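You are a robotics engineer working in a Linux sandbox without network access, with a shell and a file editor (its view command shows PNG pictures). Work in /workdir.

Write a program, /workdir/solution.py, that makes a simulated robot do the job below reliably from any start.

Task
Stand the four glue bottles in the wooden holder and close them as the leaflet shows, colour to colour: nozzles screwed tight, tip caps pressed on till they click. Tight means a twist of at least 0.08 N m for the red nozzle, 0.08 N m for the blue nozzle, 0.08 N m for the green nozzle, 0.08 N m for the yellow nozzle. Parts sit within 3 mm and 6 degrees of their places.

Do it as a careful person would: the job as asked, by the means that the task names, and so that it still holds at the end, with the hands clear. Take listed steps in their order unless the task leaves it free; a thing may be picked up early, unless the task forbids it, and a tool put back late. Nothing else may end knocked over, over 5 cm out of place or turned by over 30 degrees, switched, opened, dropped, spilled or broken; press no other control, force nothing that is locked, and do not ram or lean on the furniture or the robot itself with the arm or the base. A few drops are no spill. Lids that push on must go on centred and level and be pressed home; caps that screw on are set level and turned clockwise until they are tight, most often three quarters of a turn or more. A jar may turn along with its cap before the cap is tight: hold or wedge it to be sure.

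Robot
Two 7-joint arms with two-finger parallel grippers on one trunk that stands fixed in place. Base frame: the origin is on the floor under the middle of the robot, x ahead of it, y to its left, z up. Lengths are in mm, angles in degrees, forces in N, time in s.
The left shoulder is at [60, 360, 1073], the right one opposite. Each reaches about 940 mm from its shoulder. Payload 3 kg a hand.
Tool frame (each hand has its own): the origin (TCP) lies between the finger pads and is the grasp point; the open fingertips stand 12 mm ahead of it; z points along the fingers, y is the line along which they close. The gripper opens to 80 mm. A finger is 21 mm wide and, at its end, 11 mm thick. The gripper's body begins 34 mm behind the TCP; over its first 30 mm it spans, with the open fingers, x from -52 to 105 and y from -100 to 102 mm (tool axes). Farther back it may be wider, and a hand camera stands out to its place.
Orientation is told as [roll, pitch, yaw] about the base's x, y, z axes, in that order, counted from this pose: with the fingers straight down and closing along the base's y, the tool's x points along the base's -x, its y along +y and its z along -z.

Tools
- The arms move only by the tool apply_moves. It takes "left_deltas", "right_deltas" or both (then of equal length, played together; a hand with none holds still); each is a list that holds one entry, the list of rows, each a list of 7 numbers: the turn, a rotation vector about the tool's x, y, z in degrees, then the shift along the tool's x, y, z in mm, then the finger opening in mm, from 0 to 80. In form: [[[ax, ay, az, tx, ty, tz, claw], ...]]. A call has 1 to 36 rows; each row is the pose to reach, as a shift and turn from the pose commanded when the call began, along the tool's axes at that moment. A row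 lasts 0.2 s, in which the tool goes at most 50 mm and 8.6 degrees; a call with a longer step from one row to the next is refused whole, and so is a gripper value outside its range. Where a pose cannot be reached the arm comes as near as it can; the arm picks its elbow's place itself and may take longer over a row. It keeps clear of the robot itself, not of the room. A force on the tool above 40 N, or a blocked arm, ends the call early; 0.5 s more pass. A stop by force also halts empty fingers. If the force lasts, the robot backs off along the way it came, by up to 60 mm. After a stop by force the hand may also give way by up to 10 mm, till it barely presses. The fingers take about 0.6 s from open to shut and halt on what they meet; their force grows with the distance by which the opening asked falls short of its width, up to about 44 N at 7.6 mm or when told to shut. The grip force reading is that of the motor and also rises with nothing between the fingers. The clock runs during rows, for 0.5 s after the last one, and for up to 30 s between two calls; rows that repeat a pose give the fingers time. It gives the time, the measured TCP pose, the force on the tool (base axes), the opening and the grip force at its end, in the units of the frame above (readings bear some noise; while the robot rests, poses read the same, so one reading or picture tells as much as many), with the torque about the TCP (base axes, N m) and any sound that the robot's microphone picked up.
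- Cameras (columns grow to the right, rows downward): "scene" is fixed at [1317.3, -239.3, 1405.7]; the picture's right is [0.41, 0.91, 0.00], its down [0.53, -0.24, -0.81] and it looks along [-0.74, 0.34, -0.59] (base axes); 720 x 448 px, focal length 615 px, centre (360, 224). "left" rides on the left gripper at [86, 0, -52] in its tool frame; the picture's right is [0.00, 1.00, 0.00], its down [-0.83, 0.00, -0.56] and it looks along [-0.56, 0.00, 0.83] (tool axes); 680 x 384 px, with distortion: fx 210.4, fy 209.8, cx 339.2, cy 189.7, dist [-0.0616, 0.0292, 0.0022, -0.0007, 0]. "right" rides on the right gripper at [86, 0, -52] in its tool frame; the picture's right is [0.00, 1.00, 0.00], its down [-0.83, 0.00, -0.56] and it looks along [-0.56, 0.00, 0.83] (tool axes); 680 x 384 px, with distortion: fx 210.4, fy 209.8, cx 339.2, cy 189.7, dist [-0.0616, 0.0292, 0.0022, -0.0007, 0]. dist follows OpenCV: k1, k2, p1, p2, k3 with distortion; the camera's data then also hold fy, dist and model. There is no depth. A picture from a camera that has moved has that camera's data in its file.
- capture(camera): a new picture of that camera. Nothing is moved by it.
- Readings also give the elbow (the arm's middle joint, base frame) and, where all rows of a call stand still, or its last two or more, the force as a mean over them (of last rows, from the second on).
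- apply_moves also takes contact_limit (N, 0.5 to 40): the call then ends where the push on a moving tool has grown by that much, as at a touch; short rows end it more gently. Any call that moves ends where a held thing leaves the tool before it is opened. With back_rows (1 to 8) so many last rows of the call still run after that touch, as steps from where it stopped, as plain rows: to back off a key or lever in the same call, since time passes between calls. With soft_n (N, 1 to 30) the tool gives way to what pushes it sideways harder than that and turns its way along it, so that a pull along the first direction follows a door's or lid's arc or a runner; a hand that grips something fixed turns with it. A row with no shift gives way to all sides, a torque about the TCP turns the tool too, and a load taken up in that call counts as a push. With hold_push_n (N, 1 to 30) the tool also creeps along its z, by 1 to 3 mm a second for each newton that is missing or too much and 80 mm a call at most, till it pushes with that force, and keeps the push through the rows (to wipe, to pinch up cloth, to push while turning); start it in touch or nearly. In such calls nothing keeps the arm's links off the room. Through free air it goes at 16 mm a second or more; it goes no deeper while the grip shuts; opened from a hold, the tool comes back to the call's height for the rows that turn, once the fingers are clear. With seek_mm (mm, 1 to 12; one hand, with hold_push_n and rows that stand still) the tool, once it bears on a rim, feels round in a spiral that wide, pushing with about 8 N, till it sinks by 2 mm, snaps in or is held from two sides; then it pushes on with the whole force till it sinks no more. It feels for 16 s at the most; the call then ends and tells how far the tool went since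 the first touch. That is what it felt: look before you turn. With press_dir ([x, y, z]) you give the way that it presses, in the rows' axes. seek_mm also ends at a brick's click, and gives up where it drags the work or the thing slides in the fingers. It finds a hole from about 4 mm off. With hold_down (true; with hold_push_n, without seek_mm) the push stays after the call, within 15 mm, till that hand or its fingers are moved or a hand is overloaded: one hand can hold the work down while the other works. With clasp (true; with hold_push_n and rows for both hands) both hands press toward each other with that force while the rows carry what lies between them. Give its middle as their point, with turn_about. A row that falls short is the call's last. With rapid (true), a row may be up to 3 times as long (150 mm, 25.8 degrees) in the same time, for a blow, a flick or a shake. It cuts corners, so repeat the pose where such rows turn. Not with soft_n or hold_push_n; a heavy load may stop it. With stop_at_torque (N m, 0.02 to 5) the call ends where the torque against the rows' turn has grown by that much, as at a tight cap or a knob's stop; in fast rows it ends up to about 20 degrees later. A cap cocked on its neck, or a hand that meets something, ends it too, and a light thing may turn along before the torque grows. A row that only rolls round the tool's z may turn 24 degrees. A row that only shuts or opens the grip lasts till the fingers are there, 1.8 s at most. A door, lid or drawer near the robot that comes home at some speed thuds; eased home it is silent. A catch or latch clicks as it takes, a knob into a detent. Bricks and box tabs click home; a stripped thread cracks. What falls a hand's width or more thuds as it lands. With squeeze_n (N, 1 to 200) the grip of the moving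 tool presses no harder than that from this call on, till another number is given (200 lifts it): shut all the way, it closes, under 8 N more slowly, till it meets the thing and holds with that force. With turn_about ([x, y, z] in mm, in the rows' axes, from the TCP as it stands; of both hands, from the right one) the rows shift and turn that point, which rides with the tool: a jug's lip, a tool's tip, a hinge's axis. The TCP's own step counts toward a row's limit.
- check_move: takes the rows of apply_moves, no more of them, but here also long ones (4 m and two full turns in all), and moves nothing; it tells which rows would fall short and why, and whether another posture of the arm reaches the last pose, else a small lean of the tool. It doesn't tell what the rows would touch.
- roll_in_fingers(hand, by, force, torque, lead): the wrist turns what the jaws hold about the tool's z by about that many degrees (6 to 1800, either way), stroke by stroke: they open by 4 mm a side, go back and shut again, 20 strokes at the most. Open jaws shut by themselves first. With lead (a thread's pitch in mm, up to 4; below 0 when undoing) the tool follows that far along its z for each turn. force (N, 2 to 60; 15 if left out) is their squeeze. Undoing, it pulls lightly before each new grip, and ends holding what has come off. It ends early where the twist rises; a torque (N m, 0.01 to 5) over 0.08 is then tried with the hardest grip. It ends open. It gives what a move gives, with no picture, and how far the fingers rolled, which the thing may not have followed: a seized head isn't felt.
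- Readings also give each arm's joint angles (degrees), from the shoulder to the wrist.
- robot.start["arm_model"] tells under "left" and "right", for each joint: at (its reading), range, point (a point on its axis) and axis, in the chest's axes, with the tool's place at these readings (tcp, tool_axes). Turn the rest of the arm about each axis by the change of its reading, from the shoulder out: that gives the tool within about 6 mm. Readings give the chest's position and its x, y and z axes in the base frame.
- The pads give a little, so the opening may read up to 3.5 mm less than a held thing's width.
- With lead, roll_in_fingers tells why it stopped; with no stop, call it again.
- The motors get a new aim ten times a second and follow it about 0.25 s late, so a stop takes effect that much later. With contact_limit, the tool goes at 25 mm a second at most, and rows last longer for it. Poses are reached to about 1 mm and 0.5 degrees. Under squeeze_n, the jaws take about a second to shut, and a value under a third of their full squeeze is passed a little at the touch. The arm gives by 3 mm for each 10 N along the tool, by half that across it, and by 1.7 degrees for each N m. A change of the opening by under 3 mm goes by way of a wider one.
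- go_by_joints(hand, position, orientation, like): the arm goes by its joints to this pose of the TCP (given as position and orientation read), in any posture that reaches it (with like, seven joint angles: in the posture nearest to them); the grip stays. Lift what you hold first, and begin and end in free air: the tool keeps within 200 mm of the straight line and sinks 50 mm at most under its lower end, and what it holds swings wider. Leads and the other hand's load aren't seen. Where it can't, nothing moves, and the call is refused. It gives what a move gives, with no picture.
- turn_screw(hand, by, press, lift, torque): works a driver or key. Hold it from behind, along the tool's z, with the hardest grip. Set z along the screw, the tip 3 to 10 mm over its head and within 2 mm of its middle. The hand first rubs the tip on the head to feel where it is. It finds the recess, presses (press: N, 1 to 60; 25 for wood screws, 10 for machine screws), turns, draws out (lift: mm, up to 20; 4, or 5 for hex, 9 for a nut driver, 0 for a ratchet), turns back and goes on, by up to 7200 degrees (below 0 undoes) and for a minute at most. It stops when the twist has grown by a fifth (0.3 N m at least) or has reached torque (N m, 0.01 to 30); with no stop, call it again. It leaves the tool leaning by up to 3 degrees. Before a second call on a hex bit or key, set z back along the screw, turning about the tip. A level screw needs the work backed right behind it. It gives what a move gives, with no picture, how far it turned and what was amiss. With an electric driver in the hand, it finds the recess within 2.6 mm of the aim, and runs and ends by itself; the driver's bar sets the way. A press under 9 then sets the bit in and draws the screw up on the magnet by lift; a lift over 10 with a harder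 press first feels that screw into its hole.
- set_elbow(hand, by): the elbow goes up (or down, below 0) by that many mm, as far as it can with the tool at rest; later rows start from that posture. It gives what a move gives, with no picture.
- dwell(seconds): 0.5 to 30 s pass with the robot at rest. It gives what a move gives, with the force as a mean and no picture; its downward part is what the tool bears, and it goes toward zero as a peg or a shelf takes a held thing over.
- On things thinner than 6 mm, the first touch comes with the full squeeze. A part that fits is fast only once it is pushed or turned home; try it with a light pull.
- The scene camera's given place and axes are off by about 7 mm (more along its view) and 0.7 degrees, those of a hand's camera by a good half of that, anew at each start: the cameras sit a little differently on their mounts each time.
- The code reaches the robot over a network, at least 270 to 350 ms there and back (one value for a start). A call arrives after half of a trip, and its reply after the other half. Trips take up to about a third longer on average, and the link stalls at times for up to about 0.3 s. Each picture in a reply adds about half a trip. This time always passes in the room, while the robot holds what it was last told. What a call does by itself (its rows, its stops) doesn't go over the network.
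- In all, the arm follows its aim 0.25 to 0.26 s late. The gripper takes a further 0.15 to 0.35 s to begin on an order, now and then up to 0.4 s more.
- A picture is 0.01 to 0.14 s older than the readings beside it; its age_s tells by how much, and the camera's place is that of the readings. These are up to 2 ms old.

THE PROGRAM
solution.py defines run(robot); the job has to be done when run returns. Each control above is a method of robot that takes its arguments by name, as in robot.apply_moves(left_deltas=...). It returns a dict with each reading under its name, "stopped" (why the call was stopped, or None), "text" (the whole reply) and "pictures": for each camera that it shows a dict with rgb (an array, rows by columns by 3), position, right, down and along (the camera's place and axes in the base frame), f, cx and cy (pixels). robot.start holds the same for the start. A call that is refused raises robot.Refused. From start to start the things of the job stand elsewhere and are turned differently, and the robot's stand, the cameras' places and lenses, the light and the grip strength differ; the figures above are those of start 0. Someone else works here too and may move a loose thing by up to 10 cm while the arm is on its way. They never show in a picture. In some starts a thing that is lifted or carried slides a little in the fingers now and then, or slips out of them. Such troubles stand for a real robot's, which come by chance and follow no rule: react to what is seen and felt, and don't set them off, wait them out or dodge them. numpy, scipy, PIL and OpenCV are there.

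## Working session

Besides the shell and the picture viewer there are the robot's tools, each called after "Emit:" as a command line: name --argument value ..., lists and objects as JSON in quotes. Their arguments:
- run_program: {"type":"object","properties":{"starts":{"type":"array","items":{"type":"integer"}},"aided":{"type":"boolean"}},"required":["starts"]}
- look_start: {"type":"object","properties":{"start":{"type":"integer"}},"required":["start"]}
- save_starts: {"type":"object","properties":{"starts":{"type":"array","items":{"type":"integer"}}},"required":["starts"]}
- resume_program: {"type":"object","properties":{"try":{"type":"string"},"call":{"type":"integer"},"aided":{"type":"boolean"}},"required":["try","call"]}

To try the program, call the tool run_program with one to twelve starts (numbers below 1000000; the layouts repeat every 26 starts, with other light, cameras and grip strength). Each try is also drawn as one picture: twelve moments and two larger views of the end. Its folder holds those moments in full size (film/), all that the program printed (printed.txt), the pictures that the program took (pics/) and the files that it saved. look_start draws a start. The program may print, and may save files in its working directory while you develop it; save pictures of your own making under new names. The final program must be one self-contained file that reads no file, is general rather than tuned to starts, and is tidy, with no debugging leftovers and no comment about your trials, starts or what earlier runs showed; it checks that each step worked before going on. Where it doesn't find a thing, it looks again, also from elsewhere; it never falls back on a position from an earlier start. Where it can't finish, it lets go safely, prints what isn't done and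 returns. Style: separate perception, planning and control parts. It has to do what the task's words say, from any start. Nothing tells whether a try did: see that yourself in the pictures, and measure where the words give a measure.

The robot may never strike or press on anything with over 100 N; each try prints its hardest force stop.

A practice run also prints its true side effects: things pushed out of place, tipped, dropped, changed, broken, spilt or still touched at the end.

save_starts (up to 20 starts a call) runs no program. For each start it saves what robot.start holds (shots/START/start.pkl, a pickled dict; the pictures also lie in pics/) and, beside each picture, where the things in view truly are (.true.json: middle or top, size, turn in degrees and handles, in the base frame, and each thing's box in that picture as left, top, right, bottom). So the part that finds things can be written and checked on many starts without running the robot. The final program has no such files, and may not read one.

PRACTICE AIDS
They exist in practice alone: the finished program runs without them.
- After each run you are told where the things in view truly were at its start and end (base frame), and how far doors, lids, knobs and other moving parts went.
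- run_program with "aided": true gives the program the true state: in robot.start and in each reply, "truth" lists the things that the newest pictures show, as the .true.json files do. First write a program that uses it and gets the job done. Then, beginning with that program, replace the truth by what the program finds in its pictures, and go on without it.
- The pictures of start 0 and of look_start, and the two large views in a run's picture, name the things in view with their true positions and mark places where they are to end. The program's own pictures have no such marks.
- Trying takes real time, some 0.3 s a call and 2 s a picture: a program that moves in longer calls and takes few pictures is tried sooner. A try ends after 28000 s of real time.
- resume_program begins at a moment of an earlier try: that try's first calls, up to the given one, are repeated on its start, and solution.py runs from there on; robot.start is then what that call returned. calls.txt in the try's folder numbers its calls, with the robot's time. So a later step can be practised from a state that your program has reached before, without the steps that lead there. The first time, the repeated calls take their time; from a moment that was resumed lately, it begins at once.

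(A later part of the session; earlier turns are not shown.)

```bash
cd /workdir && cat src/m_skills.py
```

```text
# ======================================================================================================================
# Control: the skills
# ======================================================================================================================

SQUEEZE = {BOTTLE: 30.0, NOZZLE: 30.0, CAP: 200.0}
SEATED = {BOTTLE: 9.0, NOZZLE: 2.5, CAP: 6.0}
TOUCH = 5.0
TIGHT = 0.15
LOOK_HEIGHT = 45.0
NUDGES = ((0, 0), (0, 0), (1, 0), (-1, 0), (0, 1), (0, -1))


@dataclass
class Load:
    """A part between the fingers: its frame in the tool's, and the grasp that took it."""
    arm: Arm
    part: Part
    held: Frame
    grasp: Grasp

    @property
    def gripped(self):
        return self.grasp.width - 4.5 < self.arm.opening < self.grasp.width + 2.5

    @property
    def foot(self):
        return self.arm.tool(self.held.p)


class Worker:
    """Both arms at work in the scene. One works at a time, while the other rests out of its way."""

    def __init__(self, robot):
        self.arms = [Arm(robot, hand) for hand in HANDS]
        self.scene = self.load = None
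        self.last_seen = {}

    # ---- getting about

    def take_turn(self, arm):
        if arm is not self.arms[0]:
            self.park(self.arms[0])
            self.arms.reverse()

    def park(self, arm):
        if self.scene:
            self.travel(arm, arm.chain.rest)
        else:
            arm.swing(arm.chain.rest)

    def travel(self, arm, goal):
        load = [self.load.held(solid.corners) for solid in self.load.part.shape.solids] if self.load else []
        above, *others = route(self.scene, arm.chain, arm.pose, goal, load)
        if above.p[2] > arm.pose.p[2] + 1:
            arm.go(above)
        for pose in others:
            arm.swing(pose)
        if others[-1].p[2] > goal.p[2] or abs(arm.opening - arm.claw) > 3 and not self.load:
            arm.go(goal)

    # ---- looking

    def survey(self):
        """Finds the holder, the cameras' mounts and everything on the table."""
        views = [arm.first_view for arm in self.arms]
        holder = self.first_sight(views)
        self.park(self.arms[1])
        for arm in list(self.arms):
            self.take_turn(arm)
            for pose in survey_poses(arm.chain, holder):
                arm.swing(pose)
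                views.append(arm.look())
        self.scene = Scene(calibrate(views), views)

    def first_sight(self, views):
        """A rough pose of the holder, from the pictures at hand or else from new ones high over the table."""
        spotted = list(filter(None, map(spot_holder, views)))
        for arm, ahead, yaw in itertools.product(list(self.arms), (450.0, 620.0), (0.0, -90.0)):
            if spotted:
                break
            self.park(self.arms[1])
            self.take_turn(arm)
            arm.swing(HandPose(arm.chain.shoulder * (1, 0.2, 1) + (ahead, 0.0, 40.0), arm.chain.sense * yaw))
            spotted = list(filter(None, [spot_holder(arm.look())]))
        if not spotted:
            raise Trouble("the holder is nowhere to be seen")
        return max(spotted, key=lambda found: found[1].agreement)[0]

    def look_round(self, point, count):
        """Pictures of a place from several sides."""
        arm = min(self.arms, key=lambda arm: np.linalg.norm(arm.chain.shoulder - point) + 60 * (arm is not self.arms[0]))
        self.take_turn(arm)
        views = []
        for pose in itertools.islice(viewing_poses(self.scene, arm.chain, point), count):
            self.travel(arm, pose)
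            views.append(arm.look())
        return views

    def seek(self, part):
        """Finds a part whose place is not known: where it was last, then all round the holder."""
        holder = self.scene.holder.frame
        places = [self.last_seen[part]] if part in self.last_seen else []
        places += [holder((x, y, 0.0)) for x, y in ((0, 0), (-130, -110), (130, -110), (130, 130), (-130, 130))]
        for place in places:
            if self.scene.find(part, self.look_round(place, 3), place, 280.0, fallen=True):
                return
        raise Trouble(f"the {part} is nowhere to be seen")

    def lose(self, part, place):
        part.frame, part.placed, part.done = None, False, False
        self.last_seen[part] = place * (1, 1, 0) + self.scene.table * UP

    # ---- taking and setting down

    def take(self, part, aside=False):
        """Picks the part up. Tells whether the grasp will do for its seat, or only to put it down better."""
        hovering = None
        for _ in range(6):
            if part.frame is None:
                self.seek(part)
            planner = Planner(self.scene, part)
            _, arm, grasp = (np.inf, None, None) if aside else planner.carrying(self.arms, [self.scene.seat(part, SET)])
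            direct = arm is not None
            if not direct:
                _, arm, grasp = planner.carrying(self.arms, planner.free_seats())
            if arm is None:
                raise Trouble(f"there is no way to grasp the {part}")
            hover = grasp.pose.shifted(LOOK_HEIGHT * UP)
            if hovering is arm and np.linalg.norm((arm.commanded.inverse @ hover.frame).change) < 12:
                self.grip(arm, part, grasp)
                return direct
            self.take_turn(arm)
            arm.claw = grasp.opening
            self.travel(arm, hover)
            view, hovering = arm.look(), arm
            self.scene.follow_moved(view)
            if not self.scene.confirm(part, view):
                hovering = None
                if not self.scene.find(part, [view], part.frame.p, 130.0):
                    self.lose(part, part.frame.p)
        raise Trouble(f"the {part} does not stay where it was seen")

    def grip(self, arm, part, grasp):
        """From just above the part: down round it, shut the fingers, and lift."""
        arm.settle(grasp.pose.shifted((LOOK_HEIGHT - 8) * UP), 1.2)
        if arm.lower(grasp.pose.p[2], 3.0, TOUCH) and arm.tool.p[2] > grasp.pose.p[2] + 2.5:
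            self.lose(part, part.frame.p)
            raise Trouble(f"the fingers met something over the {part}")
        held = arm.tool.inverse @ part.frame
        arm.jaws(0.0, squeeze_n=SQUEEZE[part.shape])
        across = held((0.0, 0.0, GRIP_HEIGHT[part.shape]))[1]
        self.load = Load(arm, part, held.shifted((0.0, -across, 0.0)), grasp)
        self.lose(part, part.frame.p)
        if not self.load.gripped:
            raise Trouble(f"the fingers did not close on the {part}")
        arm.rise(20.0, step=8.0)

    def offer(self, seats, rim):
        """Carries the load to just over one of the seats, rim mm higher, and measures how it sits in the hand."""
        load, arm = self.load, self.load.arm
        for _ in range(3):
            planner = Planner(self.scene, load.part)
            cost, seat, yaw = planner.placing(arm.chain, load.held, load.grasp.opening, seats, arm.pose.yaw)
            if cost == np.inf:
                raise Trouble(f"the {load.part} cannot be set down as it is held")
            hover = holding(load.held, seat, yaw).shifted((rim + 16.0) * UP)
            if np.linalg.norm((arm.commanded.inverse @ hover.frame).change) < 25:
                arm.go(hover, step=8.0)
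            else:
                self.travel(arm, hover)
            view = arm.look()
            held = self.scene.in_hand(load.part, load.held, view) if load.gripped else None
            if held is None:
                raise Trouble(f"the {load.part} is not properly between the fingers")
            slid, load.held = (load.held.inverse @ held).change, held
            if np.linalg.norm(slid[3:5]) < 5 and np.linalg.norm(slid[:3]) < 8:
                return view, seat, yaw
        raise Trouble(f"the {load.part} keeps moving in the fingers")

    def set_on(self):
        """Sets the load on its seat and keeps hold of it."""
        load, arm, part, scene = self.load, self.load.arm, self.load.part, self.scene
        depth = RIM[part.shape] - SET[part.shape]
        for nudge in NUDGES:
            view, _, yaw = self.offer([scene.seat(part, SET)], depth)
            seat = scene.measure_seat(part, view)
            if seat is None:
                raise Trouble(f"the seat of the {part} is not as expected")
            yaw = yaw if part.shape is not BOTTLE else min(placing_yaws(BOTTLE, load.held, seat), key=lambda other: abs(wrap(other - yaw)))
            pose = holding(load.held, seat.shifted(1.2 * np.array([*nudge, 0.0])), yaw)
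            arm.settle(pose.shifted((depth + 4.0) * UP), 0.5)
            stopped = arm.lower(pose.p[2] - 4.0, 1.5, TOUCH)
            if not load.gripped:
                raise Trouble(f"the {part} left the fingers")
            if stopped and load.foot[2] - seat.p[2] < SEATED[part.shape]:
                part.frame, part.placed = seat, True
                return
            arm.rise(max(pose.p[2] + depth + 16.0 - arm.tool.p[2], 2.0), step=6.0)
        raise Trouble(f"the {part} does not go onto its seat")

    def put_down(self):
        """Stands the load on a free place on the table."""
        load, arm = self.load, self.load.arm
        _, seat, yaw = self.offer(Planner(self.scene, load.part).free_seats(), 0.0)
        pose = holding(load.held, seat, yaw)
        arm.go(pose.shifted(6.0 * UP), step=8.0)
        arm.lower(pose.p[2] - 4.0, 1.5, TOUCH)
        load.part.frame = seat
        self.let_go()
        arm.rise(LOOK_HEIGHT)

    def let_go(self):
        load, self.load = self.load, None
        load.arm.jaws(load.grasp.opening)

    # ---- closing

    def screw_tight(self, nozzle):
        """Turns a nozzle that sits on its neck until the twist says that it is tight."""
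        opening = round(NOZZLE.size[0] + GRIP_GAP)
        choice = Planner(self.scene, nozzle).from_above(self.arms, nozzle.frame((0.0, 0.0, GRIP_HEIGHT[NOZZLE])), opening)
        if not choice:
            raise Trouble(f"no hand reaches the {nozzle} from straight above")
        arm, pose = choice
        self.take_turn(arm)
        arm.claw = opening
        self.travel(arm, pose.shifted(LOOK_HEIGHT * UP))
        if not self.scene.measure_stack(nozzle, arm.look()):
            self.lose(nozzle, nozzle.frame.p)
            raise Trouble(f"the {nozzle} is not on its bottle")
        pose = HandPose(nozzle.frame((0.0, 0.0, GRIP_HEIGHT[NOZZLE])), pose.yaw)
        arm.settle(pose.shifted(20.0 * UP), 0.6)
        if arm.lower(pose.p[2], 3.0, TOUCH):
            raise Trouble(f"the fingers met something beside the {nozzle}")
        _, stop = arm.roll(1100.0, force=20.0, torque=TIGHT, lead=THREAD_LEAD)
        arm.jaws(opening)
        arm.rise(LOOK_HEIGHT)
        if not (self.scene.measure_stack(nozzle, arm.look()) and self.scene.proud(nozzle) < 2.0 and "torque" in stop):
            raise Trouble(f"the {nozzle} did not come tight")

    def press_held(self):
        """Presses the cap that the fingers hold on its nozzle until it clicks."""
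        arm = self.load.arm
        for force in (14.0, 20.0):
            if "snap" not in arm.sounds:
                arm.lower(arm.tool.p[2] - 12.0, 1.0, force)
        return "snap" in arm.sounds

    def press_from_above(self, cap):
        """Presses a cap that sits on its nozzle with the shut fingertips until it clicks."""
        choice = Planner(self.scene, cap).from_above(self.arms, cap.frame((0.0, 0.0, CAP.size[2] + 12.0)), 0.0)
        if not choice:
            raise Trouble(f"no hand reaches the {cap} from straight above")
        arm, pose = choice
        self.take_turn(arm)
        self.travel(arm, pose.shifted(25.0 * UP))
        if not self.scene.measure_stack(cap, arm.look()):
            self.lose(cap, cap.frame.p)
            raise Trouble(f"the {cap} is not on its nozzle")
        arm.jaws(0.0, squeeze_n=15.0)
        pose = HandPose(cap.frame((0.0, 0.0, CAP.size[2] + 12.0)), pose.yaw)
        arm.settle(pose.shifted(5.0 * UP), 0.8)
        arm.sounds = ""
        arm.lower(pose.p[2] - 14.0, 1.0, 22.0)
        arm.rise(LOOK_HEIGHT)
        arm.jaws(40.0)
        if not (self.scene.measure_stack(cap, arm.look()) and self.scene.proud(cap) < 2.0):
            raise Trouble(f"the {cap} did not go home")

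    # ---- whole steps

    def assemble(self, part):
        """Brings one part from wherever it is to its finished state."""
        clicked = False
        while not part.placed:
            if not self.take(part):
                self.put_down()
                raise Trouble(f"the {part} had to be put down for a better grasp")
            arm = self.load.arm
            arm.sounds = ""
            self.set_on()
            clicked = part.shape is CAP and self.press_held()
            self.let_go()
            arm.rise(LOOK_HEIGHT, step=10.0)
            if part.shape is not NOZZLE and not self.scene.measure_stack(part, arm.look()):
                self.lose(part, part.frame.p)
                raise Trouble(f"the {part} did not stay on its seat")
        if part.shape is NOZZLE:
            self.screw_tight(part)
        if part.shape is CAP and not clicked:
            self.press_from_above(part)
        part.done = True

    def move_aside(self, part):
        """Takes a part from a place that the full holder would wall in, and stands it where there is room."""
        self.take(part, aside=True)
        self.put_down()

    def recover(self):
        """After a trouble: frees the hand without dropping what it holds, and lifts it clear."""
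        arm, load = self.arms[0], self.load
        if load and load.gripped:
            try:
                arm.rise(20.0, step=8.0)
                self.put_down()
            except Trouble:
                if self.load and load.gripped:
                    self.lay_down()
        if self.load:
            if not load.part.placed:
                self.lose(load.part, arm.tool.p)
            self.let_go()
        arm.glide(arm.pose.shifted(LOOK_HEIGHT * UP), step=10.0)

    def lay_down(self):
        """Lowers the load, however it is held, until it touches the table."""
        arm, seats = self.load.arm, Planner(self.scene, self.load.part).free_seats()
        if seats:
            above = HandPose(seats[0].p + (self.load.part.shape.size[2] + 20.0) * UP, arm.pose.yaw)
            self.travel(arm, arm.chain.nearest_easy(above) or above)
        arm.lower(self.scene.table + 12.0, 2.0, TOUCH)
```

```bash
cd /workdir && cat src/g_room.py src/e_shapes.py src/f_search.py
```

```text
# ======================================================================================================================
# Perception: whatever else stands on the table
# ======================================================================================================================

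BOARD_HEIGHT = 400.0


def textured_points(views):
    """Points in space, from features that two pictures show alike."""
    sift, found = cv2.SIFT_create(1500, contrastThreshold=0.02), []
    for view in views:
        grey = cv2.cvtColor(view.rgb, cv2.COLOR_RGB2GRAY)
        keys, descriptors = sift.detectAndCompute(grey, view.open_mask)
        if len(keys) > 1:
            found.append((view.camera.p, view.rays([key.pt for key in keys]), descriptors))
    points = [np.zeros((0, 3))]
    for (eye, rays, descriptors), (other_eye, other_rays, other_descriptors) in itertools.combinations(found, 2):
        pairs = np.array([(best.queryIdx, best.trainIdx) for best, second
                          in cv2.BFMatcher().knnMatch(descriptors, other_descriptors, k=2)
                          if best.distance < 0.8 * second.distance], int).reshape(-1, 2)
        a, b = rays[pairs[:, 0]], other_rays[pairs[:, 1]]
        across = np.cross(a, b)
        sine = np.linalg.norm(across, axis=1) + 1e-9
        reach, other_reach = ((np.cross(other_eye - eye, ray) * across).sum(1) / sine ** 2 for ray in (b, a))
        gap = np.abs(across @ (other_eye - eye)) / sine
        good = (sine > 0.15) & (np.minimum(reach, other_reach) > 60) & (gap < 0.003 * (reach + other_reach))
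        points.append((eye + reach[:, None] * a)[good])
    return np.vstack(points)


def standing_boards(points, table):
    """Solids under the flat, upright or leaning things that many of the points lie on, such as the leaflet."""
    chance, boards = np.random.default_rng(0), []
    points = points[(points[:, 2] > table + 20) & (points[:, 2] < table + BOARD_HEIGHT)]
    while len(points) >= 40:
        corners = points[chance.integers(len(points), size=(600, 3))]
        normals = unit(np.cross(corners[:, 1] - corners[:, 0], corners[:, 2] - corners[:, 0]))
        near = np.abs(normals @ points.T - (normals * corners[:, 0]).sum(1)[:, None]) < 4.0
        near = near[(near.sum(1) * (np.abs(normals[:, 2]) < 0.8) * normals.any(1)).argmax()]
        if near.sum() < 40:
            break
        middle = points[near].mean(0)
        normal = np.linalg.svd(points[near] - middle, full_matrices=False)[2][2]
        along = unit(np.cross(normal, UP))
        slope = np.cross(along, normal)
        ends = np.percentile((points[near] - middle) @ along, (1, 99)) + (-120.0, 120.0)
        levels = (table, table + BOARD_HEIGHT)
        boards.append(Solid.around([middle + end * along + (level - middle[2]) / slope[2] * slope + side * normal
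                                    for end in ends for level in levels for side in (-3.0, 3.0)]).down_to(table))
        points = points[boards[-1].distance(points) > 15]
    return boards


def low_heaps(points, table):
    """Solids round the clusters of points that lie a little over the table."""
    points = points[(points[:, 2] > table + 7) & (points[:, 2] < table + 40)]
    count, labels = connected_components(cdist(points, points) < 30)
    heaps = []
    for cluster in (points[labels == label] for label in range(count)):
        if len(cluster) >= 4 and np.ptp(cluster, axis=0).max() > 15:
            top = (cluster[:, None] + circle(14.0, 8)).reshape(-1, 3) * (1, 1, 0) + (np.median(cluster[:, 2]) + 3) * UP
            heaps.append(Solid.around(np.vstack([top, top * (1, 1, 0) + table * UP])))
    return heaps


# ======================================================================================================================
# Perception: what is known of the whole scene
# ======================================================================================================================

class Scene:
    """The holder, the twelve parts and the things that only have to be kept clear of."""

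    def __init__(self, holder, views):
        self.holder, self.table = holder, holder.table
        self.parts = {(shape, colour): Part(shape, colour) for shape in SHAPES for colour in holder.order}
        self.boards, self.heaps = [], []
        for part in self.parts.values():
            self.find(part, views, holder.frame.p, 480.0)
        self.standing_room = [part.frame.p for part in self.parts.values() if part.frame]
        points = textured_points(views)
        points = points[np.linalg.norm(points - holder.frame.p, axis=1) < 700]
        for solid in self.solids():
            points = points[solid.distance(points) > 12]
        self.boards = standing_boards(points, self.table)
        for board in self.boards:
            points = points[board.distance(points) > 15]
        self.heaps = low_heaps(points, self.table)

    def solids(self, *without):
        """The holder and the parts whose places are known."""
        return self.holder.solids + [solid for part in self.parts.values() if part not in without for solid in part.solids]

    def base(self, part):
        """The part that this one goes on; None for a bottle."""
        return None if part.shape is BOTTLE else self.parts[SHAPES[SHAPES.index(part.shape) - 1], part.colour]

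    def seat(self, part, heights):
        """The part's frame at one of the heights RIM, SET or HOME over what it goes on."""
        under = self.base(part).frame if self.base(part) else self.holder.pocket(part.colour)
        return Frame.upright(*under((0.0, 0.0, heights[part.shape])), under.yaw)

    def home(self, part):
        """The part's frame when the job is done."""
        height = sum(HOME[shape] for shape in SHAPES[:SHAPES.index(part.shape) + 1])
        return self.holder.pocket(part.colour).shifted(height * UP)

    def refit(self, part, frame, views, shift, rise=0.0, lean=0.0, reaches=(6.0, 4.0, 2.5, 1.5)):
        """Fits the part to the views; shift and rise (mm) and lean (degrees) are how far it may be from the frame."""
        upright = frame.lean < 5
        spread = (shift, shift, rise, lean, lean, 2 * shift * (part.shape is BOTTLE or not upright))
        return fit_model(part, frame, views, spread, self.solids(part), reaches, Frame.upright(*frame.p))

    def find(self, part, views, near, radius, fallen=False):
        """Searches the views for the part round a place, and notes where it is if it shows clearly."""
        postures = [np.eye(3)] + [turn(*how) for how in FALLEN[part.shape] if fallen]
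        best, solids = (0.0, None), self.solids(part)
        for axes in postures:
            frame, score = search(part, resting(part.shape, axes, self.table), views, solids,
                                  lambda spots: np.linalg.norm((spots - near)[:, :2], axis=1) < radius)
            if score > 0.35:
                fit = self.refit(part, frame, views, 4.0)
                if fit.agreement > 0.45 and score + fit.agreement > best[0]:
                    best = score + fit.agreement, fit.frame
        if best[1]:
            part.frame = best[1]
        return best[1] is not None

    def confirm(self, part, view):
        """Whether the part is about where it was; if so, its place is made exact."""
        fit = self.refit(part, part.frame, [view], 1.5 if part.placed else 4.0)
        if fit.agreement > 0.45:
            part.frame = fit.frame
        return fit.agreement > 0.45

    def measure_seat(self, part, view):
        """Where the part is to be set, measured afresh in the view; None if what it goes on does not show there."""
        base = self.base(part)
        if base is None:
            fit = fit_model(self.holder, self.holder.frame, [view], (0.7, 0.7, 0, 0, 0, 0.2), self.solids()[2:], (2.5, 1.5))
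            return Holder(fit.frame, self.holder.order).pocket(part.colour) if fit.agreement > 0.3 else None
        return self.seat(part, SET) if self.measure_stack(base, view) else None

    def measure_stack(self, part, view):
        """Measures a part on its seat together with those under it. Tells whether it is there."""
        base = self.base(part)
        if base:
            if not self.measure_stack(base, view) and base.shape is BOTTLE and not base.done:
                return False
            part.frame = self.seat(part, HOME).shifted(self.proud(part) * UP)
        fit = self.refit(part, part.frame, [view], 0.5 if base else 1.2, 3.0 if base else 0.0)
        if fit.agreement > 0.4:
            part.frame = fit.frame
        return fit.agreement > 0.4

    def proud(self, part):
        """How far the part stands over its home."""
        return float(part.frame.p[2] - self.seat(part, HOME).p[2])

    def follow_moved(self, view):
        """Looks for loose parts that the view shows to be gone from their places."""
        for part in self.parts.values():
            if part.frame and not part.placed and np.linalg.norm(part.frame.p - view.camera.p) < 330:
                solids, frame = self.solids(part), part.frame
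                if (view.shows(frame(part.shape.template[0][:70]), solids).mean() > 0.7
                        and likeness(part, frame.p[None], frame.R[None], [view], solids)[0] < 0.1):
                    self.find(part, [view], frame.p, 130.0)

    def in_hand(self, part, held, view):
        """The part's frame in the tool's, measured in the view; None if it does not show between the fingers."""
        best, pivot = None, view.tool
        starts = [(0, 0, 0)] + list(itertools.product((0, -7, 7), (0, 7, -5, 14), (0, -15, 15, -30, 30)))[1:]
        for x, z, pitch in starts:
            guess = pivot @ Frame.step((x, 0, z, 0, pitch, 0)) @ held
            fit = fit_model(part, guess, [view], (4.0, 0.7, 2.0, 0.3, 5.0, 0.5), (), (8.0, 5.0, 3.0, 2.0, 1.5), pivot)
            if best is None or fit.agreement > best.agreement:
                best = fit
            if best.agreement > 0.7:
                break
        return view.tool.inverse @ best.frame if best.agreement > 0.45 else None


# ======================================================================================================================
# Perception: the shapes of the parts
# ======================================================================================================================

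class Shape:
    """A part as a mesh of rings round its z axis, from the foot up, with some faces painted in its colour."""

    def __init__(self, kind, levels, spacing, painted, pieces):
        self.kind = kind
        coarse = np.array([np.c_[outline, np.full(len(outline), z)] for z, outline in levels])
        self.size = np.ptp(coarse, axis=(0, 1))
        self.solids = [Solid.around(coarse[list(piece), ::2].reshape(-1, 3)) for piece in pieces]
        rings = [coarse[0] * (1e-3, 1e-3, 1), coarse[0]]
        for low, high in zip(coarse, coarse[1:]):
            rings += list(np.linspace(low, high, int(np.linalg.norm(high - low, axis=1).mean() / spacing) + 2)[1:])
        rings = np.array(rings + [coarse[-1] * (1e-3, 1e-3, 1)])
        beside = np.roll(rings, -1, axis=1)
        across = np.cross(beside[1:] - rings[:-1], rings[1:] - beside[:-1]).reshape(-1, 3)
        self.middles = (rings[:-1] + rings[1:] + beside[:-1] + beside[1:]).reshape(-1, 3) / 4
        self.normals, self.areas = unit(across), np.linalg.norm(across, axis=1) / 2
        self.paint = painted(self.middles)
        faces = np.arange(len(self.areas)).reshape(-1, rings.shape[1])
        starts = np.vstack([rings[1:-1].reshape(-1, 3), beside[:-1].reshape(-1, 3)])
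        ends = np.vstack([beside[1:-1].reshape(-1, 3), beside[1:].reshape(-1, 3)])
        self.seams, self.seam_ways = (starts + ends) / 2, unit(ends - starts)
        self.seam_faces = (np.r_[faces[:-1].ravel(), faces.ravel()],
                           np.r_[faces[1:].ravel(), np.roll(faces, -1, axis=1).ravel()])

    def edges(self, eye, colour):
        """The outline and the borders of the paint, as seen from the eye."""
        facing = (unit(eye - self.middles) * self.normals).sum(1)
        first, second = self.seam_faces
        outline = (facing[first] > 0) != (facing[second] > 0)
        border = (np.minimum(facing[first], facing[second]) > 0.2) & (self.paint[first] != self.paint[second])
        inner = np.where(np.where(outline, facing[first] > 0, self.paint[first]), first, second)
        outward = np.where(outline[:, None], self.normals[first] + self.normals[second],
                           self.seams - self.middles[inner])
        edges = Edges(self.seams, self.seam_ways, unit(outward), self.paint[inner, None] * np.array(CHANNELS[colour]))
        edges = edges[outline | border]
        for solid in self.solids:
            edges = edges[~solid.hides(edges.points, eye, -0.5)]
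        return edges

    @cached_property
    def template(self):
        """Points, normals and kinds: 0 on the paint, 1 on the bare surface, 2 just off the paint's outline."""
        chance = np.random.default_rng(0)
        chosen = [chance.choice(np.nonzero(group)[0], count, p=self.areas[group] / self.areas[group].sum())
                  for group, count in ((self.paint, 70), (~self.paint, 30)) if group.any()]
        faces = np.concatenate(chosen)
        ways = unit(chance.normal(size=(70, 3)))
        paint = self.middles[self.paint]
        halo = paint[(ways @ paint.T).argmax(1)] + 4.0 * ways
        return (np.vstack([self.middles[faces], halo]), np.vstack([self.normals[faces], ways]),
                np.r_[~self.paint[faces], np.full(len(halo), 2)])


def round_shape(kind, profile, painted_up_to, pieces):
    levels = [(z, circle(radius, 32)[:, :2]) for z, radius in profile]
    return Shape(kind, levels, 3.0, lambda points: points[:, 2] <= painted_up_to, pieces)


def bottle_shape():
    half, power = np.array([28.5, 14.8]), 4.45
    label, panel, band = (20.0, 10.0, 62.1), (16.6, 15.0, 30.7), (29.0, 66.2, 77.8)
    xs = np.r_[half[0] * np.cos(np.radians([0, 2, 8, 17, 28, 40, 52])) ** (2 / power), label[0], panel[0], 11.5, 5.5]
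    quarter = np.c_[xs, half[1] * np.maximum(1 - (xs / half[0]) ** power, 0) ** (1 / power)]
    side = np.vstack([quarter, (0.0, half[1]), quarter[:0:-1] * (-1, 1)])
    body = np.vstack([side, -side])
    neck = unit(body / half)
    levels = [(0.0, body * (1 - 4.0 / half)), (1.2, body * (1 - 1.2 / half))]
    levels += [(z, body) for z in (4.0, label[1], *panel[1:], label[2], *band[1:], 81.0)]
    levels += [(81.0 + 9.3 * np.sin(a), np.cos(a) * body + (1 - np.cos(a)) * 12.4 * neck) for a in np.radians([30, 60, 90])]
    levels += [(94.6, 12.4 * neck), (94.7, 10.2 * neck), (106.0, 10.2 * neck)]

    def painted(points):
        x, z = np.abs(points[:, 0]), points[:, 2]
        within = [(x < reach) & (z > low) & (z < high) for reach, low, high in (label, panel, band)]
        return within[0] & ~within[1] | within[2]

    return Shape("bottle", levels, 7.0, painted, [(0, 2, 9, 11, 12), (14, 15)])


BOTTLE = bottle_shape()
NOZZLE = round_shape("nozzle", [(0.0, 14.35), (14.45, 14.3), (14.46, 5.2), (22.0, 5.05), (34.0, 1.7)], 14.46,
                     [(0, 1), (2, 3, 4)])
CAP = round_shape("tip cap", [(0.0, 8.25), (14.0, 8.05), (22.4, 6.6), (24.7, 3.9)], 25.0, [(0, 1, 2, 3)])
SHAPES = (BOTTLE, NOZZLE, CAP)

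# How each shape can lie when it has fallen over, as turns from upright.
FALLEN = {BOTTLE: (("x", 90), ("y", 90)), NOZZLE: (("y", 90), ("y", 123)), CAP: (("y", 90), ("y", 180))}
# Heights of a part's foot over the foot of what it goes on: at the first touch of a miss, set on, and home.
RIM = {BOTTLE: 30.0, NOZZLE: 106.0, CAP: 34.0}
SET = {BOTTLE: 0.0, NOZZLE: 102.0, CAP: 16.0}
HOME = {BOTTLE: 0.0, NOZZLE: 96.0, CAP: 15.0}
THREAD_LEAD = 3.0


def resting(shape, axes, level):
    """The frame of the shape with these axes that just touches the level."""
    return Frame((level - (shape.seams @ axes.T)[:, 2].min()) * UP, axes)


@dataclass(eq=False)
class Part:
    """One of the things to put together, and where it was last known to be."""
    shape: Shape
    colour: str
    frame: Frame = None
    placed: bool = False
    done: bool = False

    def __str__(self):
        return f"{self.colour} {self.shape.kind}"

    def edges(self, eye):
        return self.shape.edges(eye, self.colour)

    @property
    def solids(self):
        return [solid.at(self.frame) for solid in self.shape.solids] if self.frame else []


# ======================================================================================================================
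# Perception: searching for a part
# ======================================================================================================================

def likeness(part, places, axes, views, solids):
    """For each pose of the part, how well its colour fills its own paint in the views and stays off the rest."""
    points, normals, kinds = part.shape.template
    world = places[:, None] + points @ axes.transpose(0, 2, 1)
    normals = normals @ axes.transpose(0, 2, 1)
    middles = world[:, kinds == 0].mean(1)
    total, weight = np.zeros(len(places)), np.zeros(len(places))
    for view in views:
        sight = view.camera.p - middles
        facing = (normals @ unit(sight)[:, :, None])[..., 0]
        share = np.where(kinds == 2, 0.7 * (np.abs(facing) < 0.3), np.maximum(facing, 0.0))
        uv = view.project(world)
        seen = share * sample(view.open_mask, uv)
        coloured = seen * sample(view.colour[part.colour], uv)
        on, off = (coloured[:, group].sum(1) / (seen[:, group].sum(1) + 1e-6) for group in (kinds == 0, kinds > 0))
        trust = (seen.sum(1) / share.sum(1)) ** 2 * np.minimum(1.0, 250.0 / np.linalg.norm(sight, axis=1)) ** 2
        trust *= view.shows(middles, solids)
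        total, weight = total + trust * (on - off), weight + trust
    return total / (weight + 0.1)


def candidates(part, rest, views):
    """Places where the part, resting like this, would explain a patch of its colour in one of the views."""
    middle = rest(part.shape.middles[part.shape.paint].mean(0))
    spots = [np.zeros((0, 3))]
    for view in views:
        patches = view.blobs(part.colour)
        if len(patches):
            rays = view.rays(patches)
            rays = rays[rays[:, 2] < -0.3]
            spots.append(view.camera.p + rays * ((middle[2] - view.camera.p[2]) / rays[:, 2:]))
    spots = np.vstack(spots)
    return spots[np.unique(np.floor(spots[:, :2] / 5), axis=0, return_index=True)[1]], middle


def search(part, rest, views, solids, allowed):
    """The likeliest pose of the part, resting like this anywhere that is allowed, and its likeness."""
    spots, middle = candidates(part, rest, views)
    spots = spots[allowed(spots)]
    if not len(spots):
        return None, 0.0
    yaws = np.arange(0.0, 360.0, 45.0) if rest.lean > 5 else np.arange(0.0, 180.0, 30.0 if part.shape is BOTTLE else 180.0)
    poses = np.array([(x, y, yaw) for x, y, _ in spots for yaw in yaws])
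    chance = np.random.default_rng(0)
    scale = np.array([1.0, 1.0, 0.0]) * part.shape.size[0] / 6 + (0.0, 0.0, 15.0)
    for keep, spread in ((24, 1.0), (12, 0.6), (6, 0.3), (3, 0.15), (1, 0.0)):
        spins = turn("z", poses[:, 2:])
        places = np.c_[poses[:, :2], np.full(len(poses), middle[2])] + spins @ (rest.p - middle)
        scores = likeness(part, places, spins @ rest.R, views, solids)
        best = np.argsort(-scores)[:keep]
        poses = np.vstack([poses[best], np.repeat(poses[best], 10, 0) + spread * scale * chance.normal(size=(10 * len(best), 3))])
    return Frame(places[best[0]], spins[best[0]] @ rest.R), float(scores[best[0]])
```

```bash
cd /workdir && cat src/b_view.py src/c_edges.py src/d_holder.py
```

```text
# ======================================================================================================================
# Perception: cameras and pictures
# ======================================================================================================================

# Hue, the hue distances at which membership is full and nil, and the saturations at which it is nil and full.
HUES = {"red": (0, 9, 15, 0.30, 0.42), "blue": (222, 15, 25, 0.26, 0.38), "green": (130, 28, 42, 0.16, 0.27),
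        "yellow": (50, 9, 15, 0.32, 0.45), "wood": (25, 9, 15, 0.12, 0.22)}
# Mixes of red, green and blue that fall where a surface of that kind ends.
CHANNELS = {"red": (1.0, -1.0, 0.0), "blue": (-0.8, -0.2, 1.0), "green": (-0.9, 1.0, -0.1),
            "yellow": (0.2, 0.8, -1.0), "wood": (1.0, 0.0, -1.0), "dark": (-0.5, -0.35, -0.15),
            "any": (0.0, 0.0, 0.0)}


def white_balanced(rgb):
    """Scales red and blue so that the commonest near-grey of the brighter half becomes grey."""
    pixels = cv2.GaussianBlur(rgb, (0, 0), 1.0)[::4, ::4].reshape(-1, 3).astype(np.float32) + 1
    brightness = pixels.mean(1)
    pixels = pixels[(brightness >= np.percentile(brightness, 40)) & (pixels.min(1) < 250)]
    tint, cast = np.log(pixels[:, [0, 2]] / pixels[:, [1]]), np.zeros(2)
    for spread in (0.2, 0.12, 0.08, 0.06):
        weight = np.exp(-((tint - cast) ** 2).sum(1) / (2 * spread ** 2))
        cast = np.clip(weight @ tint / (weight.sum() + 1e-9), -0.2, 0.2)
    return (rgb * np.exp([-cast[0], 0.0, -cast[1]]) / 255).astype(np.float32)


def packed(values, kind=np.uint8):
    """Values of at most 1 as an image of whole numbers, which takes little memory."""
    return (np.clip(values, -1.0, 1.0) * np.iinfo(kind).max).round().astype(kind)


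def sample(image, uv, method=cv2.INTER_LINEAR):
    """The packed image's values at any array of pixel positions; zero outside."""
    flat = np.clip(uv.reshape(-1, 2), -9, 9999).astype(np.float32)
    count, width = len(flat), 1024
    grid = np.zeros((count // width + 1, width, 2), np.float32)
    grid.reshape(-1, 2)[:count] = flat
    values = cv2.remap(image, grid, None, method) / np.float32(np.iinfo(image.dtype).max)
    return values.reshape((-1,) + image.shape[2:])[:count].reshape(uv.shape[:-1] + image.shape[2:])


class Mount:
    """Where a camera sits on its hand: the place that the robot gives for it, and the error of that place."""

    def __init__(self, picture, tool):
        axes = np.array([picture["right"], picture["down"], picture["along"]], float).T
        self.given = tool.inverse @ Frame(np.array(picture["position"], float), Rotation.from_matrix(axes).as_matrix())
        self.error = Frame.step(np.zeros(6))


class View:
    """One picture, with the pose and the opening of the hand that took it."""

    def __init__(self, picture, mount, tool, opening):
        self.mount, self.tool, self.opening = mount, tool, opening
        self.focal = np.array([picture["f"], picture.get("fy", picture["f"])], float)
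        self.centre = np.array([picture["cx"], picture["cy"]], float) - 0.5
        self.distortion = np.array(picture.get("dist", np.zeros(5)), float)
        self.rgb = np.ascontiguousarray(picture["rgb"])

    @property
    def camera(self):
        return self.tool @ self.mount.given @ self.mount.error

    def project(self, points, camera=None):
        camera = camera or self.camera
        local = (points - camera.p) @ camera.R
        depth = np.maximum(local[..., 2], 1e-3)
        x, y = np.clip(local[..., 0] / depth, -4, 4), np.clip(local[..., 1] / depth, -4, 4)
        k1, k2, p1, p2, k3 = self.distortion
        r2 = x * x + y * y
        radial = 1 + r2 * (k1 + r2 * (k2 + r2 * k3))
        bent = np.stack([x * radial + 2 * p1 * x * y + p2 * (r2 + 2 * x * x),
                         y * radial + 2 * p2 * x * y + p1 * (r2 + 2 * y * y)], -1)
        return bent * self.focal + self.centre

    def rays(self, uv):
        lens = np.array([[self.focal[0], 0, self.centre[0]], [0, self.focal[1], self.centre[1]], [0, 0, 1]])
        flat = cv2.undistortPointsIter(np.array(uv, float).reshape(-1, 1, 2), lens, self.distortion, None, None,
                                       (cv2.TERM_CRITERIA_COUNT, 20, 0)).reshape(-1, 2)
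        return unit(np.c_[flat, np.ones(len(flat))] @ self.camera.R.T)

    def smoothed(self):
        return cv2.GaussianBlur(white_balanced(self.rgb), (0, 0), 0.6)

    @cached_property
    def colour(self):
        """For each colour, how much each pixel belongs to it; under "bright", how bright it is."""
        hue, saturation, value = cv2.split(cv2.cvtColor(self.smoothed(), cv2.COLOR_RGB2HSV))
        maps = {name: packed(ramp(np.abs(wrap(hue - middle)), nil, full) * ramp(saturation, pale, rich)
                             * ramp(value, 0.04, 0.08)) for name, (middle, full, nil, pale, rich) in HUES.items()}
        return {**maps, "bright": packed(value)}

    @cached_property
    def slopes(self):
        smooth = self.smoothed()
        return [packed(cv2.Scharr(smooth, -1, dx, 1 - dx, scale=1 / 32), np.int16) for dx in (1, 0)]

    def blobs(self, colour):
        """The middles of the patches of one colour."""
        _, _, stats, middles = cv2.connectedComponentsWithStats((self.colour[colour] > 127).astype(np.uint8))
        return middles[1:][stats[1:, cv2.CC_STAT_AREA] >= 6]

    @cached_property
    def fingers(self):
        return [solid.at(self.tool) for solid in finger_solids(self.opening)]

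    @cached_property
    def frame_mask(self):
        """Set but for the picture's border and the strip that the palm takes up."""
        palm = self.project(self.tool(np.linspace((21.0, -100.0, -34.0), (21.0, 100.0, -34.0), 21)))
        mask = np.zeros(self.rgb.shape[:2], np.uint8)
        mask[3:min(int(palm[:, 1].min()), len(mask) - 3), 3:-3] = 255
        return mask

    @cached_property
    def open_mask(self):
        """Set where the picture shows neither palm nor fingers."""
        mask = self.frame_mask.copy()
        for solid in self.fingers:
            cv2.fillConvexPoly(mask, cv2.convexHull(self.project(solid.corners).round().astype(np.int32)), 0)
        return mask

    def shows(self, points, solids=()):
        """Which of these points are in the picture and not behind the fingers or the solids."""
        shown = sample(self.frame_mask, self.project(points)) > 0.99
        for solid in (*self.fingers, *solids):
            shown[shown] = ~solid.hides(points[shown], self.camera.p, 0.8)
        return shown

# ======================================================================================================================
# Perception: fitting models to edges
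# ======================================================================================================================

@dataclass
class Edges:
    """Points on a model's edges, the edges' directions, the ways out of the surface, and the channel of each."""
    points: np.ndarray
    along: np.ndarray
    outward: np.ndarray
    channel: np.ndarray

    @staticmethod
    def of(points, along, outward, channel):
        points = np.asarray(points, float).reshape(-1, 3)
        return Edges(points, *(np.broadcast_to(np.asarray(v, float), points.shape) for v in (along, outward, channel)))

    @staticmethod
    def line(start, end, outward, channel, count):
        start, end = np.array(start, float), np.array(end, float)
        share = np.linspace(0.15, 0.85, count)[:, None]
        return Edges.of(start + share * (end - start), unit(end - start), outward, channel)

    @staticmethod
    def join(pieces):
        return Edges(*(np.vstack([getattr(piece, name) for piece in pieces])
                       for name in ("points", "along", "outward", "channel")))

    def __getitem__(self, chosen):
        return Edges(self.points[chosen], self.along[chosen], self.outward[chosen], self.channel[chosen])


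@dataclass
class Trace:
    """Where the edges of a model were found in one picture."""
    view: View
    points: np.ndarray
    found: np.ndarray
    normals: np.ndarray
    weights: np.ndarray
    sought: int

    def misses(self, frame, camera=None):
        """The distances in pixels, across the edges, between the model at this frame and what was found."""
        return ((self.view.project(frame(self.points), camera) - self.found) * self.normals).sum(1)


def trace_edges(view, model, frame, reach, solids=()):
    """Looks for each edge point of the model within reach (pixels) of where it is expected."""
    edges = model.edges(frame.inverse(view.camera.p))
    uv = view.project(frame(edges.points))
    spaced = np.unique(np.floor(uv / 2) @ (1.0, 1e4), return_index=True)[1]
    shown = spaced[view.shows(frame(edges.points[spaced]), solids)]
    edges, uv = edges[shown], uv[shown]
    along = unit(view.project(frame(edges.points + 0.05 * edges.along)) - uv)
    normals = along[:, ::-1] * (1, -1)
    outward = view.project(frame(edges.points + 0.05 * edges.outward)) - uv
    normals *= np.where((normals * outward).sum(1) < 0, -1, 1)[:, None]
    steps = np.arange(-reach - 0.5, reach + 0.51, 0.5)
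    probes = uv[:, None] + steps[:, None] * normals[:, None]
    slope = sum(sample(image, probes, cv2.INTER_CUBIC) * normals[:, None, [k]] for k, image in enumerate(view.slopes))
    response = np.where(edges.channel.any(1)[:, None], -(slope * edges.channel[:, None]).sum(2),
                        np.linalg.norm(slope, axis=2) * 0.6)
    before, middle, after = response[:, :-2], response[:, 1:-1], response[:, 2:]
    peaks = np.where((middle >= before) & (middle > after), middle, 0.0)
    rows = np.arange(len(uv))
    best = (peaks * np.exp(-0.5 * (steps[1:-1] / reach) ** 2)).argmax(1)
    a, b, c = before[rows, best], middle[rows, best], after[rows, best]
    offset = steps[1:-1][best] + 0.25 * (a - c) / np.minimum(a - 2 * b + c, -1e-9)
    weights = ramp(peaks[rows, best], 0.008, 0.035)
    good = weights > 0
    return Trace(view, edges.points[good], (uv + offset[:, None] * normals)[good], normals[good], weights[good],
                 len(uv))


def solve_robustly(misses, weights, spread, scale, start=None):
    """The parameters that make the misses small; spread is how far each parameter may be expected to stray."""
    values = np.zeros(len(spread)) if start is None else np.array(start, float)
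    for _ in range(5):
        now = misses(values)
        slopes = np.stack([(misses(values + 0.01 * e) - now) / 0.01 for e in np.eye(len(values))], 1)
        trust = weights / (1 + (now / scale) ** 2) / 0.5 ** 2
        stiffness = slopes.T @ (slopes * trust[:, None]) + np.diag(spread ** -2.0)
        values = values - np.linalg.solve(stiffness, slopes.T @ (trust * now) + values / spread ** 2)
    return values


@dataclass
class Fit:
    """A fitted pose and the share of the visible edges that agree with it."""
    frame: Frame
    agreement: float
    traces: list


def fit_model(model, frame, views, spread, solids=(), reaches=(4.0, 2.5, 1.5), pivot=None):
    """Moves the model onto its edges in the views. spread limits its shifts and turns along the pivot's axes."""
    spread, pivot = np.array(spread, float), pivot or frame
    free, local = spread > 0, pivot.inverse @ frame

    def placed(values):
        change = np.zeros(6)
        change[free] = values
        return pivot @ Frame.step(change) @ local

    def misses(values):
        moved = placed(values)
        return np.concatenate([trace.misses(moved) for trace in traces])

    values = np.zeros(free.sum())
    for reach in reaches:
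        traces = [trace_edges(view, model, placed(values), reach, solids) for view in views]
        weights = np.concatenate([trace.weights for trace in traces])
        values = solve_robustly(misses, weights, spread[free], 0.3 * reach, values)
    agreement = (np.abs(misses(values)) < 0.8).sum() / max(sum(trace.sought for trace in traces), 12)
    return Fit(placed(values), float(agreement), traces)

# ======================================================================================================================
# Perception: the holder, and the cameras' mounts
# ======================================================================================================================

@dataclass
class Holder:
    frame: Frame
    order: tuple

    @property
    def table(self):
        return float(self.frame.p[2])

    def pocket(self, colour):
        """The frame of a bottle that stands in the pocket of this colour."""
        return self.frame @ Frame.upright(POCKET_X[self.order.index(colour)], 0.0, HOLDER_PLATE[2], 90.0)

    @property
    def solids(self):
        return [Solid.box(size * (-0.5, -0.5, 0), size * (0.5, 0.5, 1)).at(self.frame)
                for size in (HOLDER_SIZE, HOLDER_PLATE)]

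    def edges(self, eye):
        """The edges of the pockets' mouths and of the colour marks, and the top's outline against the table."""
        (length, width, top), (short, long) = HOLDER_SIZE * (0.5, 0.5, 1), POCKET_SIZE / 2
        pieces = []
        for x, colour in zip(POCKET_X, self.order):
            pieces.append(Edges.line((x - short, long, top), (x + short, long, top), (0, 1, 0), CHANNELS["dark"], 5))
            for side in (-1, 1):
                at = x + side * short
                pieces.append(Edges.line((at, -long, top), (at, long, top), (side, 0, 0), CHANNELS["dark"], 8))
                pieces.append(Edges.line((at, MARK_Y[0], top), (at, MARK_Y[1], top), (side, 0, 0), CHANNELS[colour], 2))
            pieces.append(Edges.line((x - short, MARK_Y[1], top), (x + short, MARK_Y[1], top), (0, 1, 0),
                                     CHANNELS[colour], 4))
        for x in (POCKET_X[:-1] + POCKET_X[1:]) / 2:
            for side in (-1, 1):
                if side * eye[1] < width - 10:
                    pieces.append(Edges.line((x - short, side * width, top), (x + short, side * width, top),
                                             (0, side, 0), CHANNELS["wood"], 5))
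        return Edges.join(pieces)


def holder_guesses(view):
    """Poses (x, y, z, yaw) that put two of the holder's marks on two coloured patches of the picture."""
    patches = [(colour, uv) for colour in COLOURS for uv in view.blobs(colour)]
    if len(patches) < 2:
        return np.zeros((0, 4))
    rays = view.rays([uv for _, uv in patches])
    names = np.array([colour for colour, _ in patches])[rays[:, 2] < -0.25]
    rays = rays[rays[:, 2] < -0.25]
    spread = rays[:, :2] / -rays[:, 2:]
    first, second = np.nonzero(names[:, None] != names)
    gap = spread[second] - spread[first]
    guesses = []
    for i, j in ((0, 3), (0, 2), (1, 3)):
        drop = (POCKET_X[j] - POCKET_X[i]) / np.maximum(np.linalg.norm(gap, axis=1), 1e-6)
        along = unit(gap)
        middle = (view.camera.p[:2] + drop[:, None] * spread[first] - POCKET_X[i] * along
                  - np.mean(MARK_Y) * along[:, ::-1] * (-1, 1))
        guesses.append(np.c_[middle, view.camera.p[2] - drop - HOLDER_SIZE[2],
                             np.degrees(np.arctan2(along[:, 1], along[:, 0]))])
    guesses = np.vstack(guesses)
    return guesses[(np.abs(guesses[:, 2] - 750) < 150) & (np.linalg.norm(guesses[:, :2], axis=1) < 1100)]


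def spot_holder(view):
    """The likeliest holder in one picture, as a fit, or None."""
    guesses = holder_guesses(view)
    if not len(guesses):
        return None
    cos, sin = (f(np.radians(guesses[:, 3:])) for f in (np.cos, np.sin))

    def read(image, xs, ys):
        x, y = (grid.ravel() for grid in np.meshgrid(xs, ys, indexing="ij"))
        points = np.stack([cos * x - sin * y, sin * x + cos * y, 0 * cos * x + HOLDER_SIZE[2]], -1)
        return sample(image, view.project(points + guesses[:, None, :3]))

    walls, rail = POCKET_X[:-1] + 32, [np.mean(MARK_Y)]
    marks = np.stack([read(view.colour[colour], (POCKET_X[:, None] + (-9, 0, 9)).ravel(), rail)
                      .reshape(-1, 4, 3).mean(2) for colour in COLOURS], 2)
    orders = np.array(list(itertools.permutations(range(4))))
    match = marks[:, np.arange(4), orders].mean(2)
    wood = np.c_[read(view.colour["wood"], walls, (-36, -15, 15)), read(view.colour["wood"], POCKET_X, [36])].mean(1)
    value = view.colour["bright"]
    hollow = ramp(read(value, POCKET_X, (-15, 15)).mean(1) / (read(value, walls, (-15, 15)).mean(1) + 1e-3), 1.0, 0.6)
    score = match.max(1) * wood * (0.3 + 0.7 * hollow)
    best = None
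    for k in np.argsort(-score)[:3]:
        if score[k] > 0.12:
            holder = Holder(Frame.upright(*guesses[k]), tuple(COLOURS[c] for c in orders[match[k].argmax()]))
            fit = fit_model(holder, holder.frame, [view], (30, 30, 30, 0.3, 0.3, 10), (), (7.0, 5.0, 3.0, 2.0, 1.5))
            if fit.agreement > 0.45 and (best is None or fit.agreement > best[1].agreement):
                best = Holder(fit.frame, holder.order), fit
    return best


def calibrate(views):
    """Finds the holder and the cameras' true mounts together, from pictures taken at different hand poses."""
    spotted = [found for found in map(spot_holder, views) if found]
    if not spotted:
        raise Trouble("the holder does not show from close by")
    holder = max(spotted, key=lambda found: found[1].agreement)[0]
    middle = np.median([found.frame.p for found, _ in spotted], axis=0)
    holder = Holder(Frame.upright(*middle, holder.frame.yaw), holder.order)
    traces = [fit.traces[0] for found, fit in spotted if np.linalg.norm(found.frame.p - middle) < 40]
    mounts = list(dict.fromkeys(view.mount for view in views))
    spread = np.r_[30.0, 30.0, 30.0, 5.0, np.tile([4.0, 4.0, 4.0, 0.5, 0.5, 0.5], len(mounts))]
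    origin = holder.frame

    def unpack(values):
        for mount, change in zip(mounts, values[4:].reshape(-1, 6)):
            mount.error = Frame.step(change)
        return origin @ Frame.upright(*values[:4])

    def misses(values):
        frame = unpack(values)
        return np.concatenate([trace.misses(frame) for trace in traces])

    values = None
    for scale, reach in ((4.0, 0), (1.0, 2.5), (0.6, 1.5), (0.4, 0)):
        values = solve_robustly(misses, np.concatenate([trace.weights for trace in traces]), spread, scale, values)
        holder = Holder(unpack(values), holder.order)
        if reach:
            traces = [trace_edges(view, holder, holder.frame, reach) for view in views]
    return holder
```

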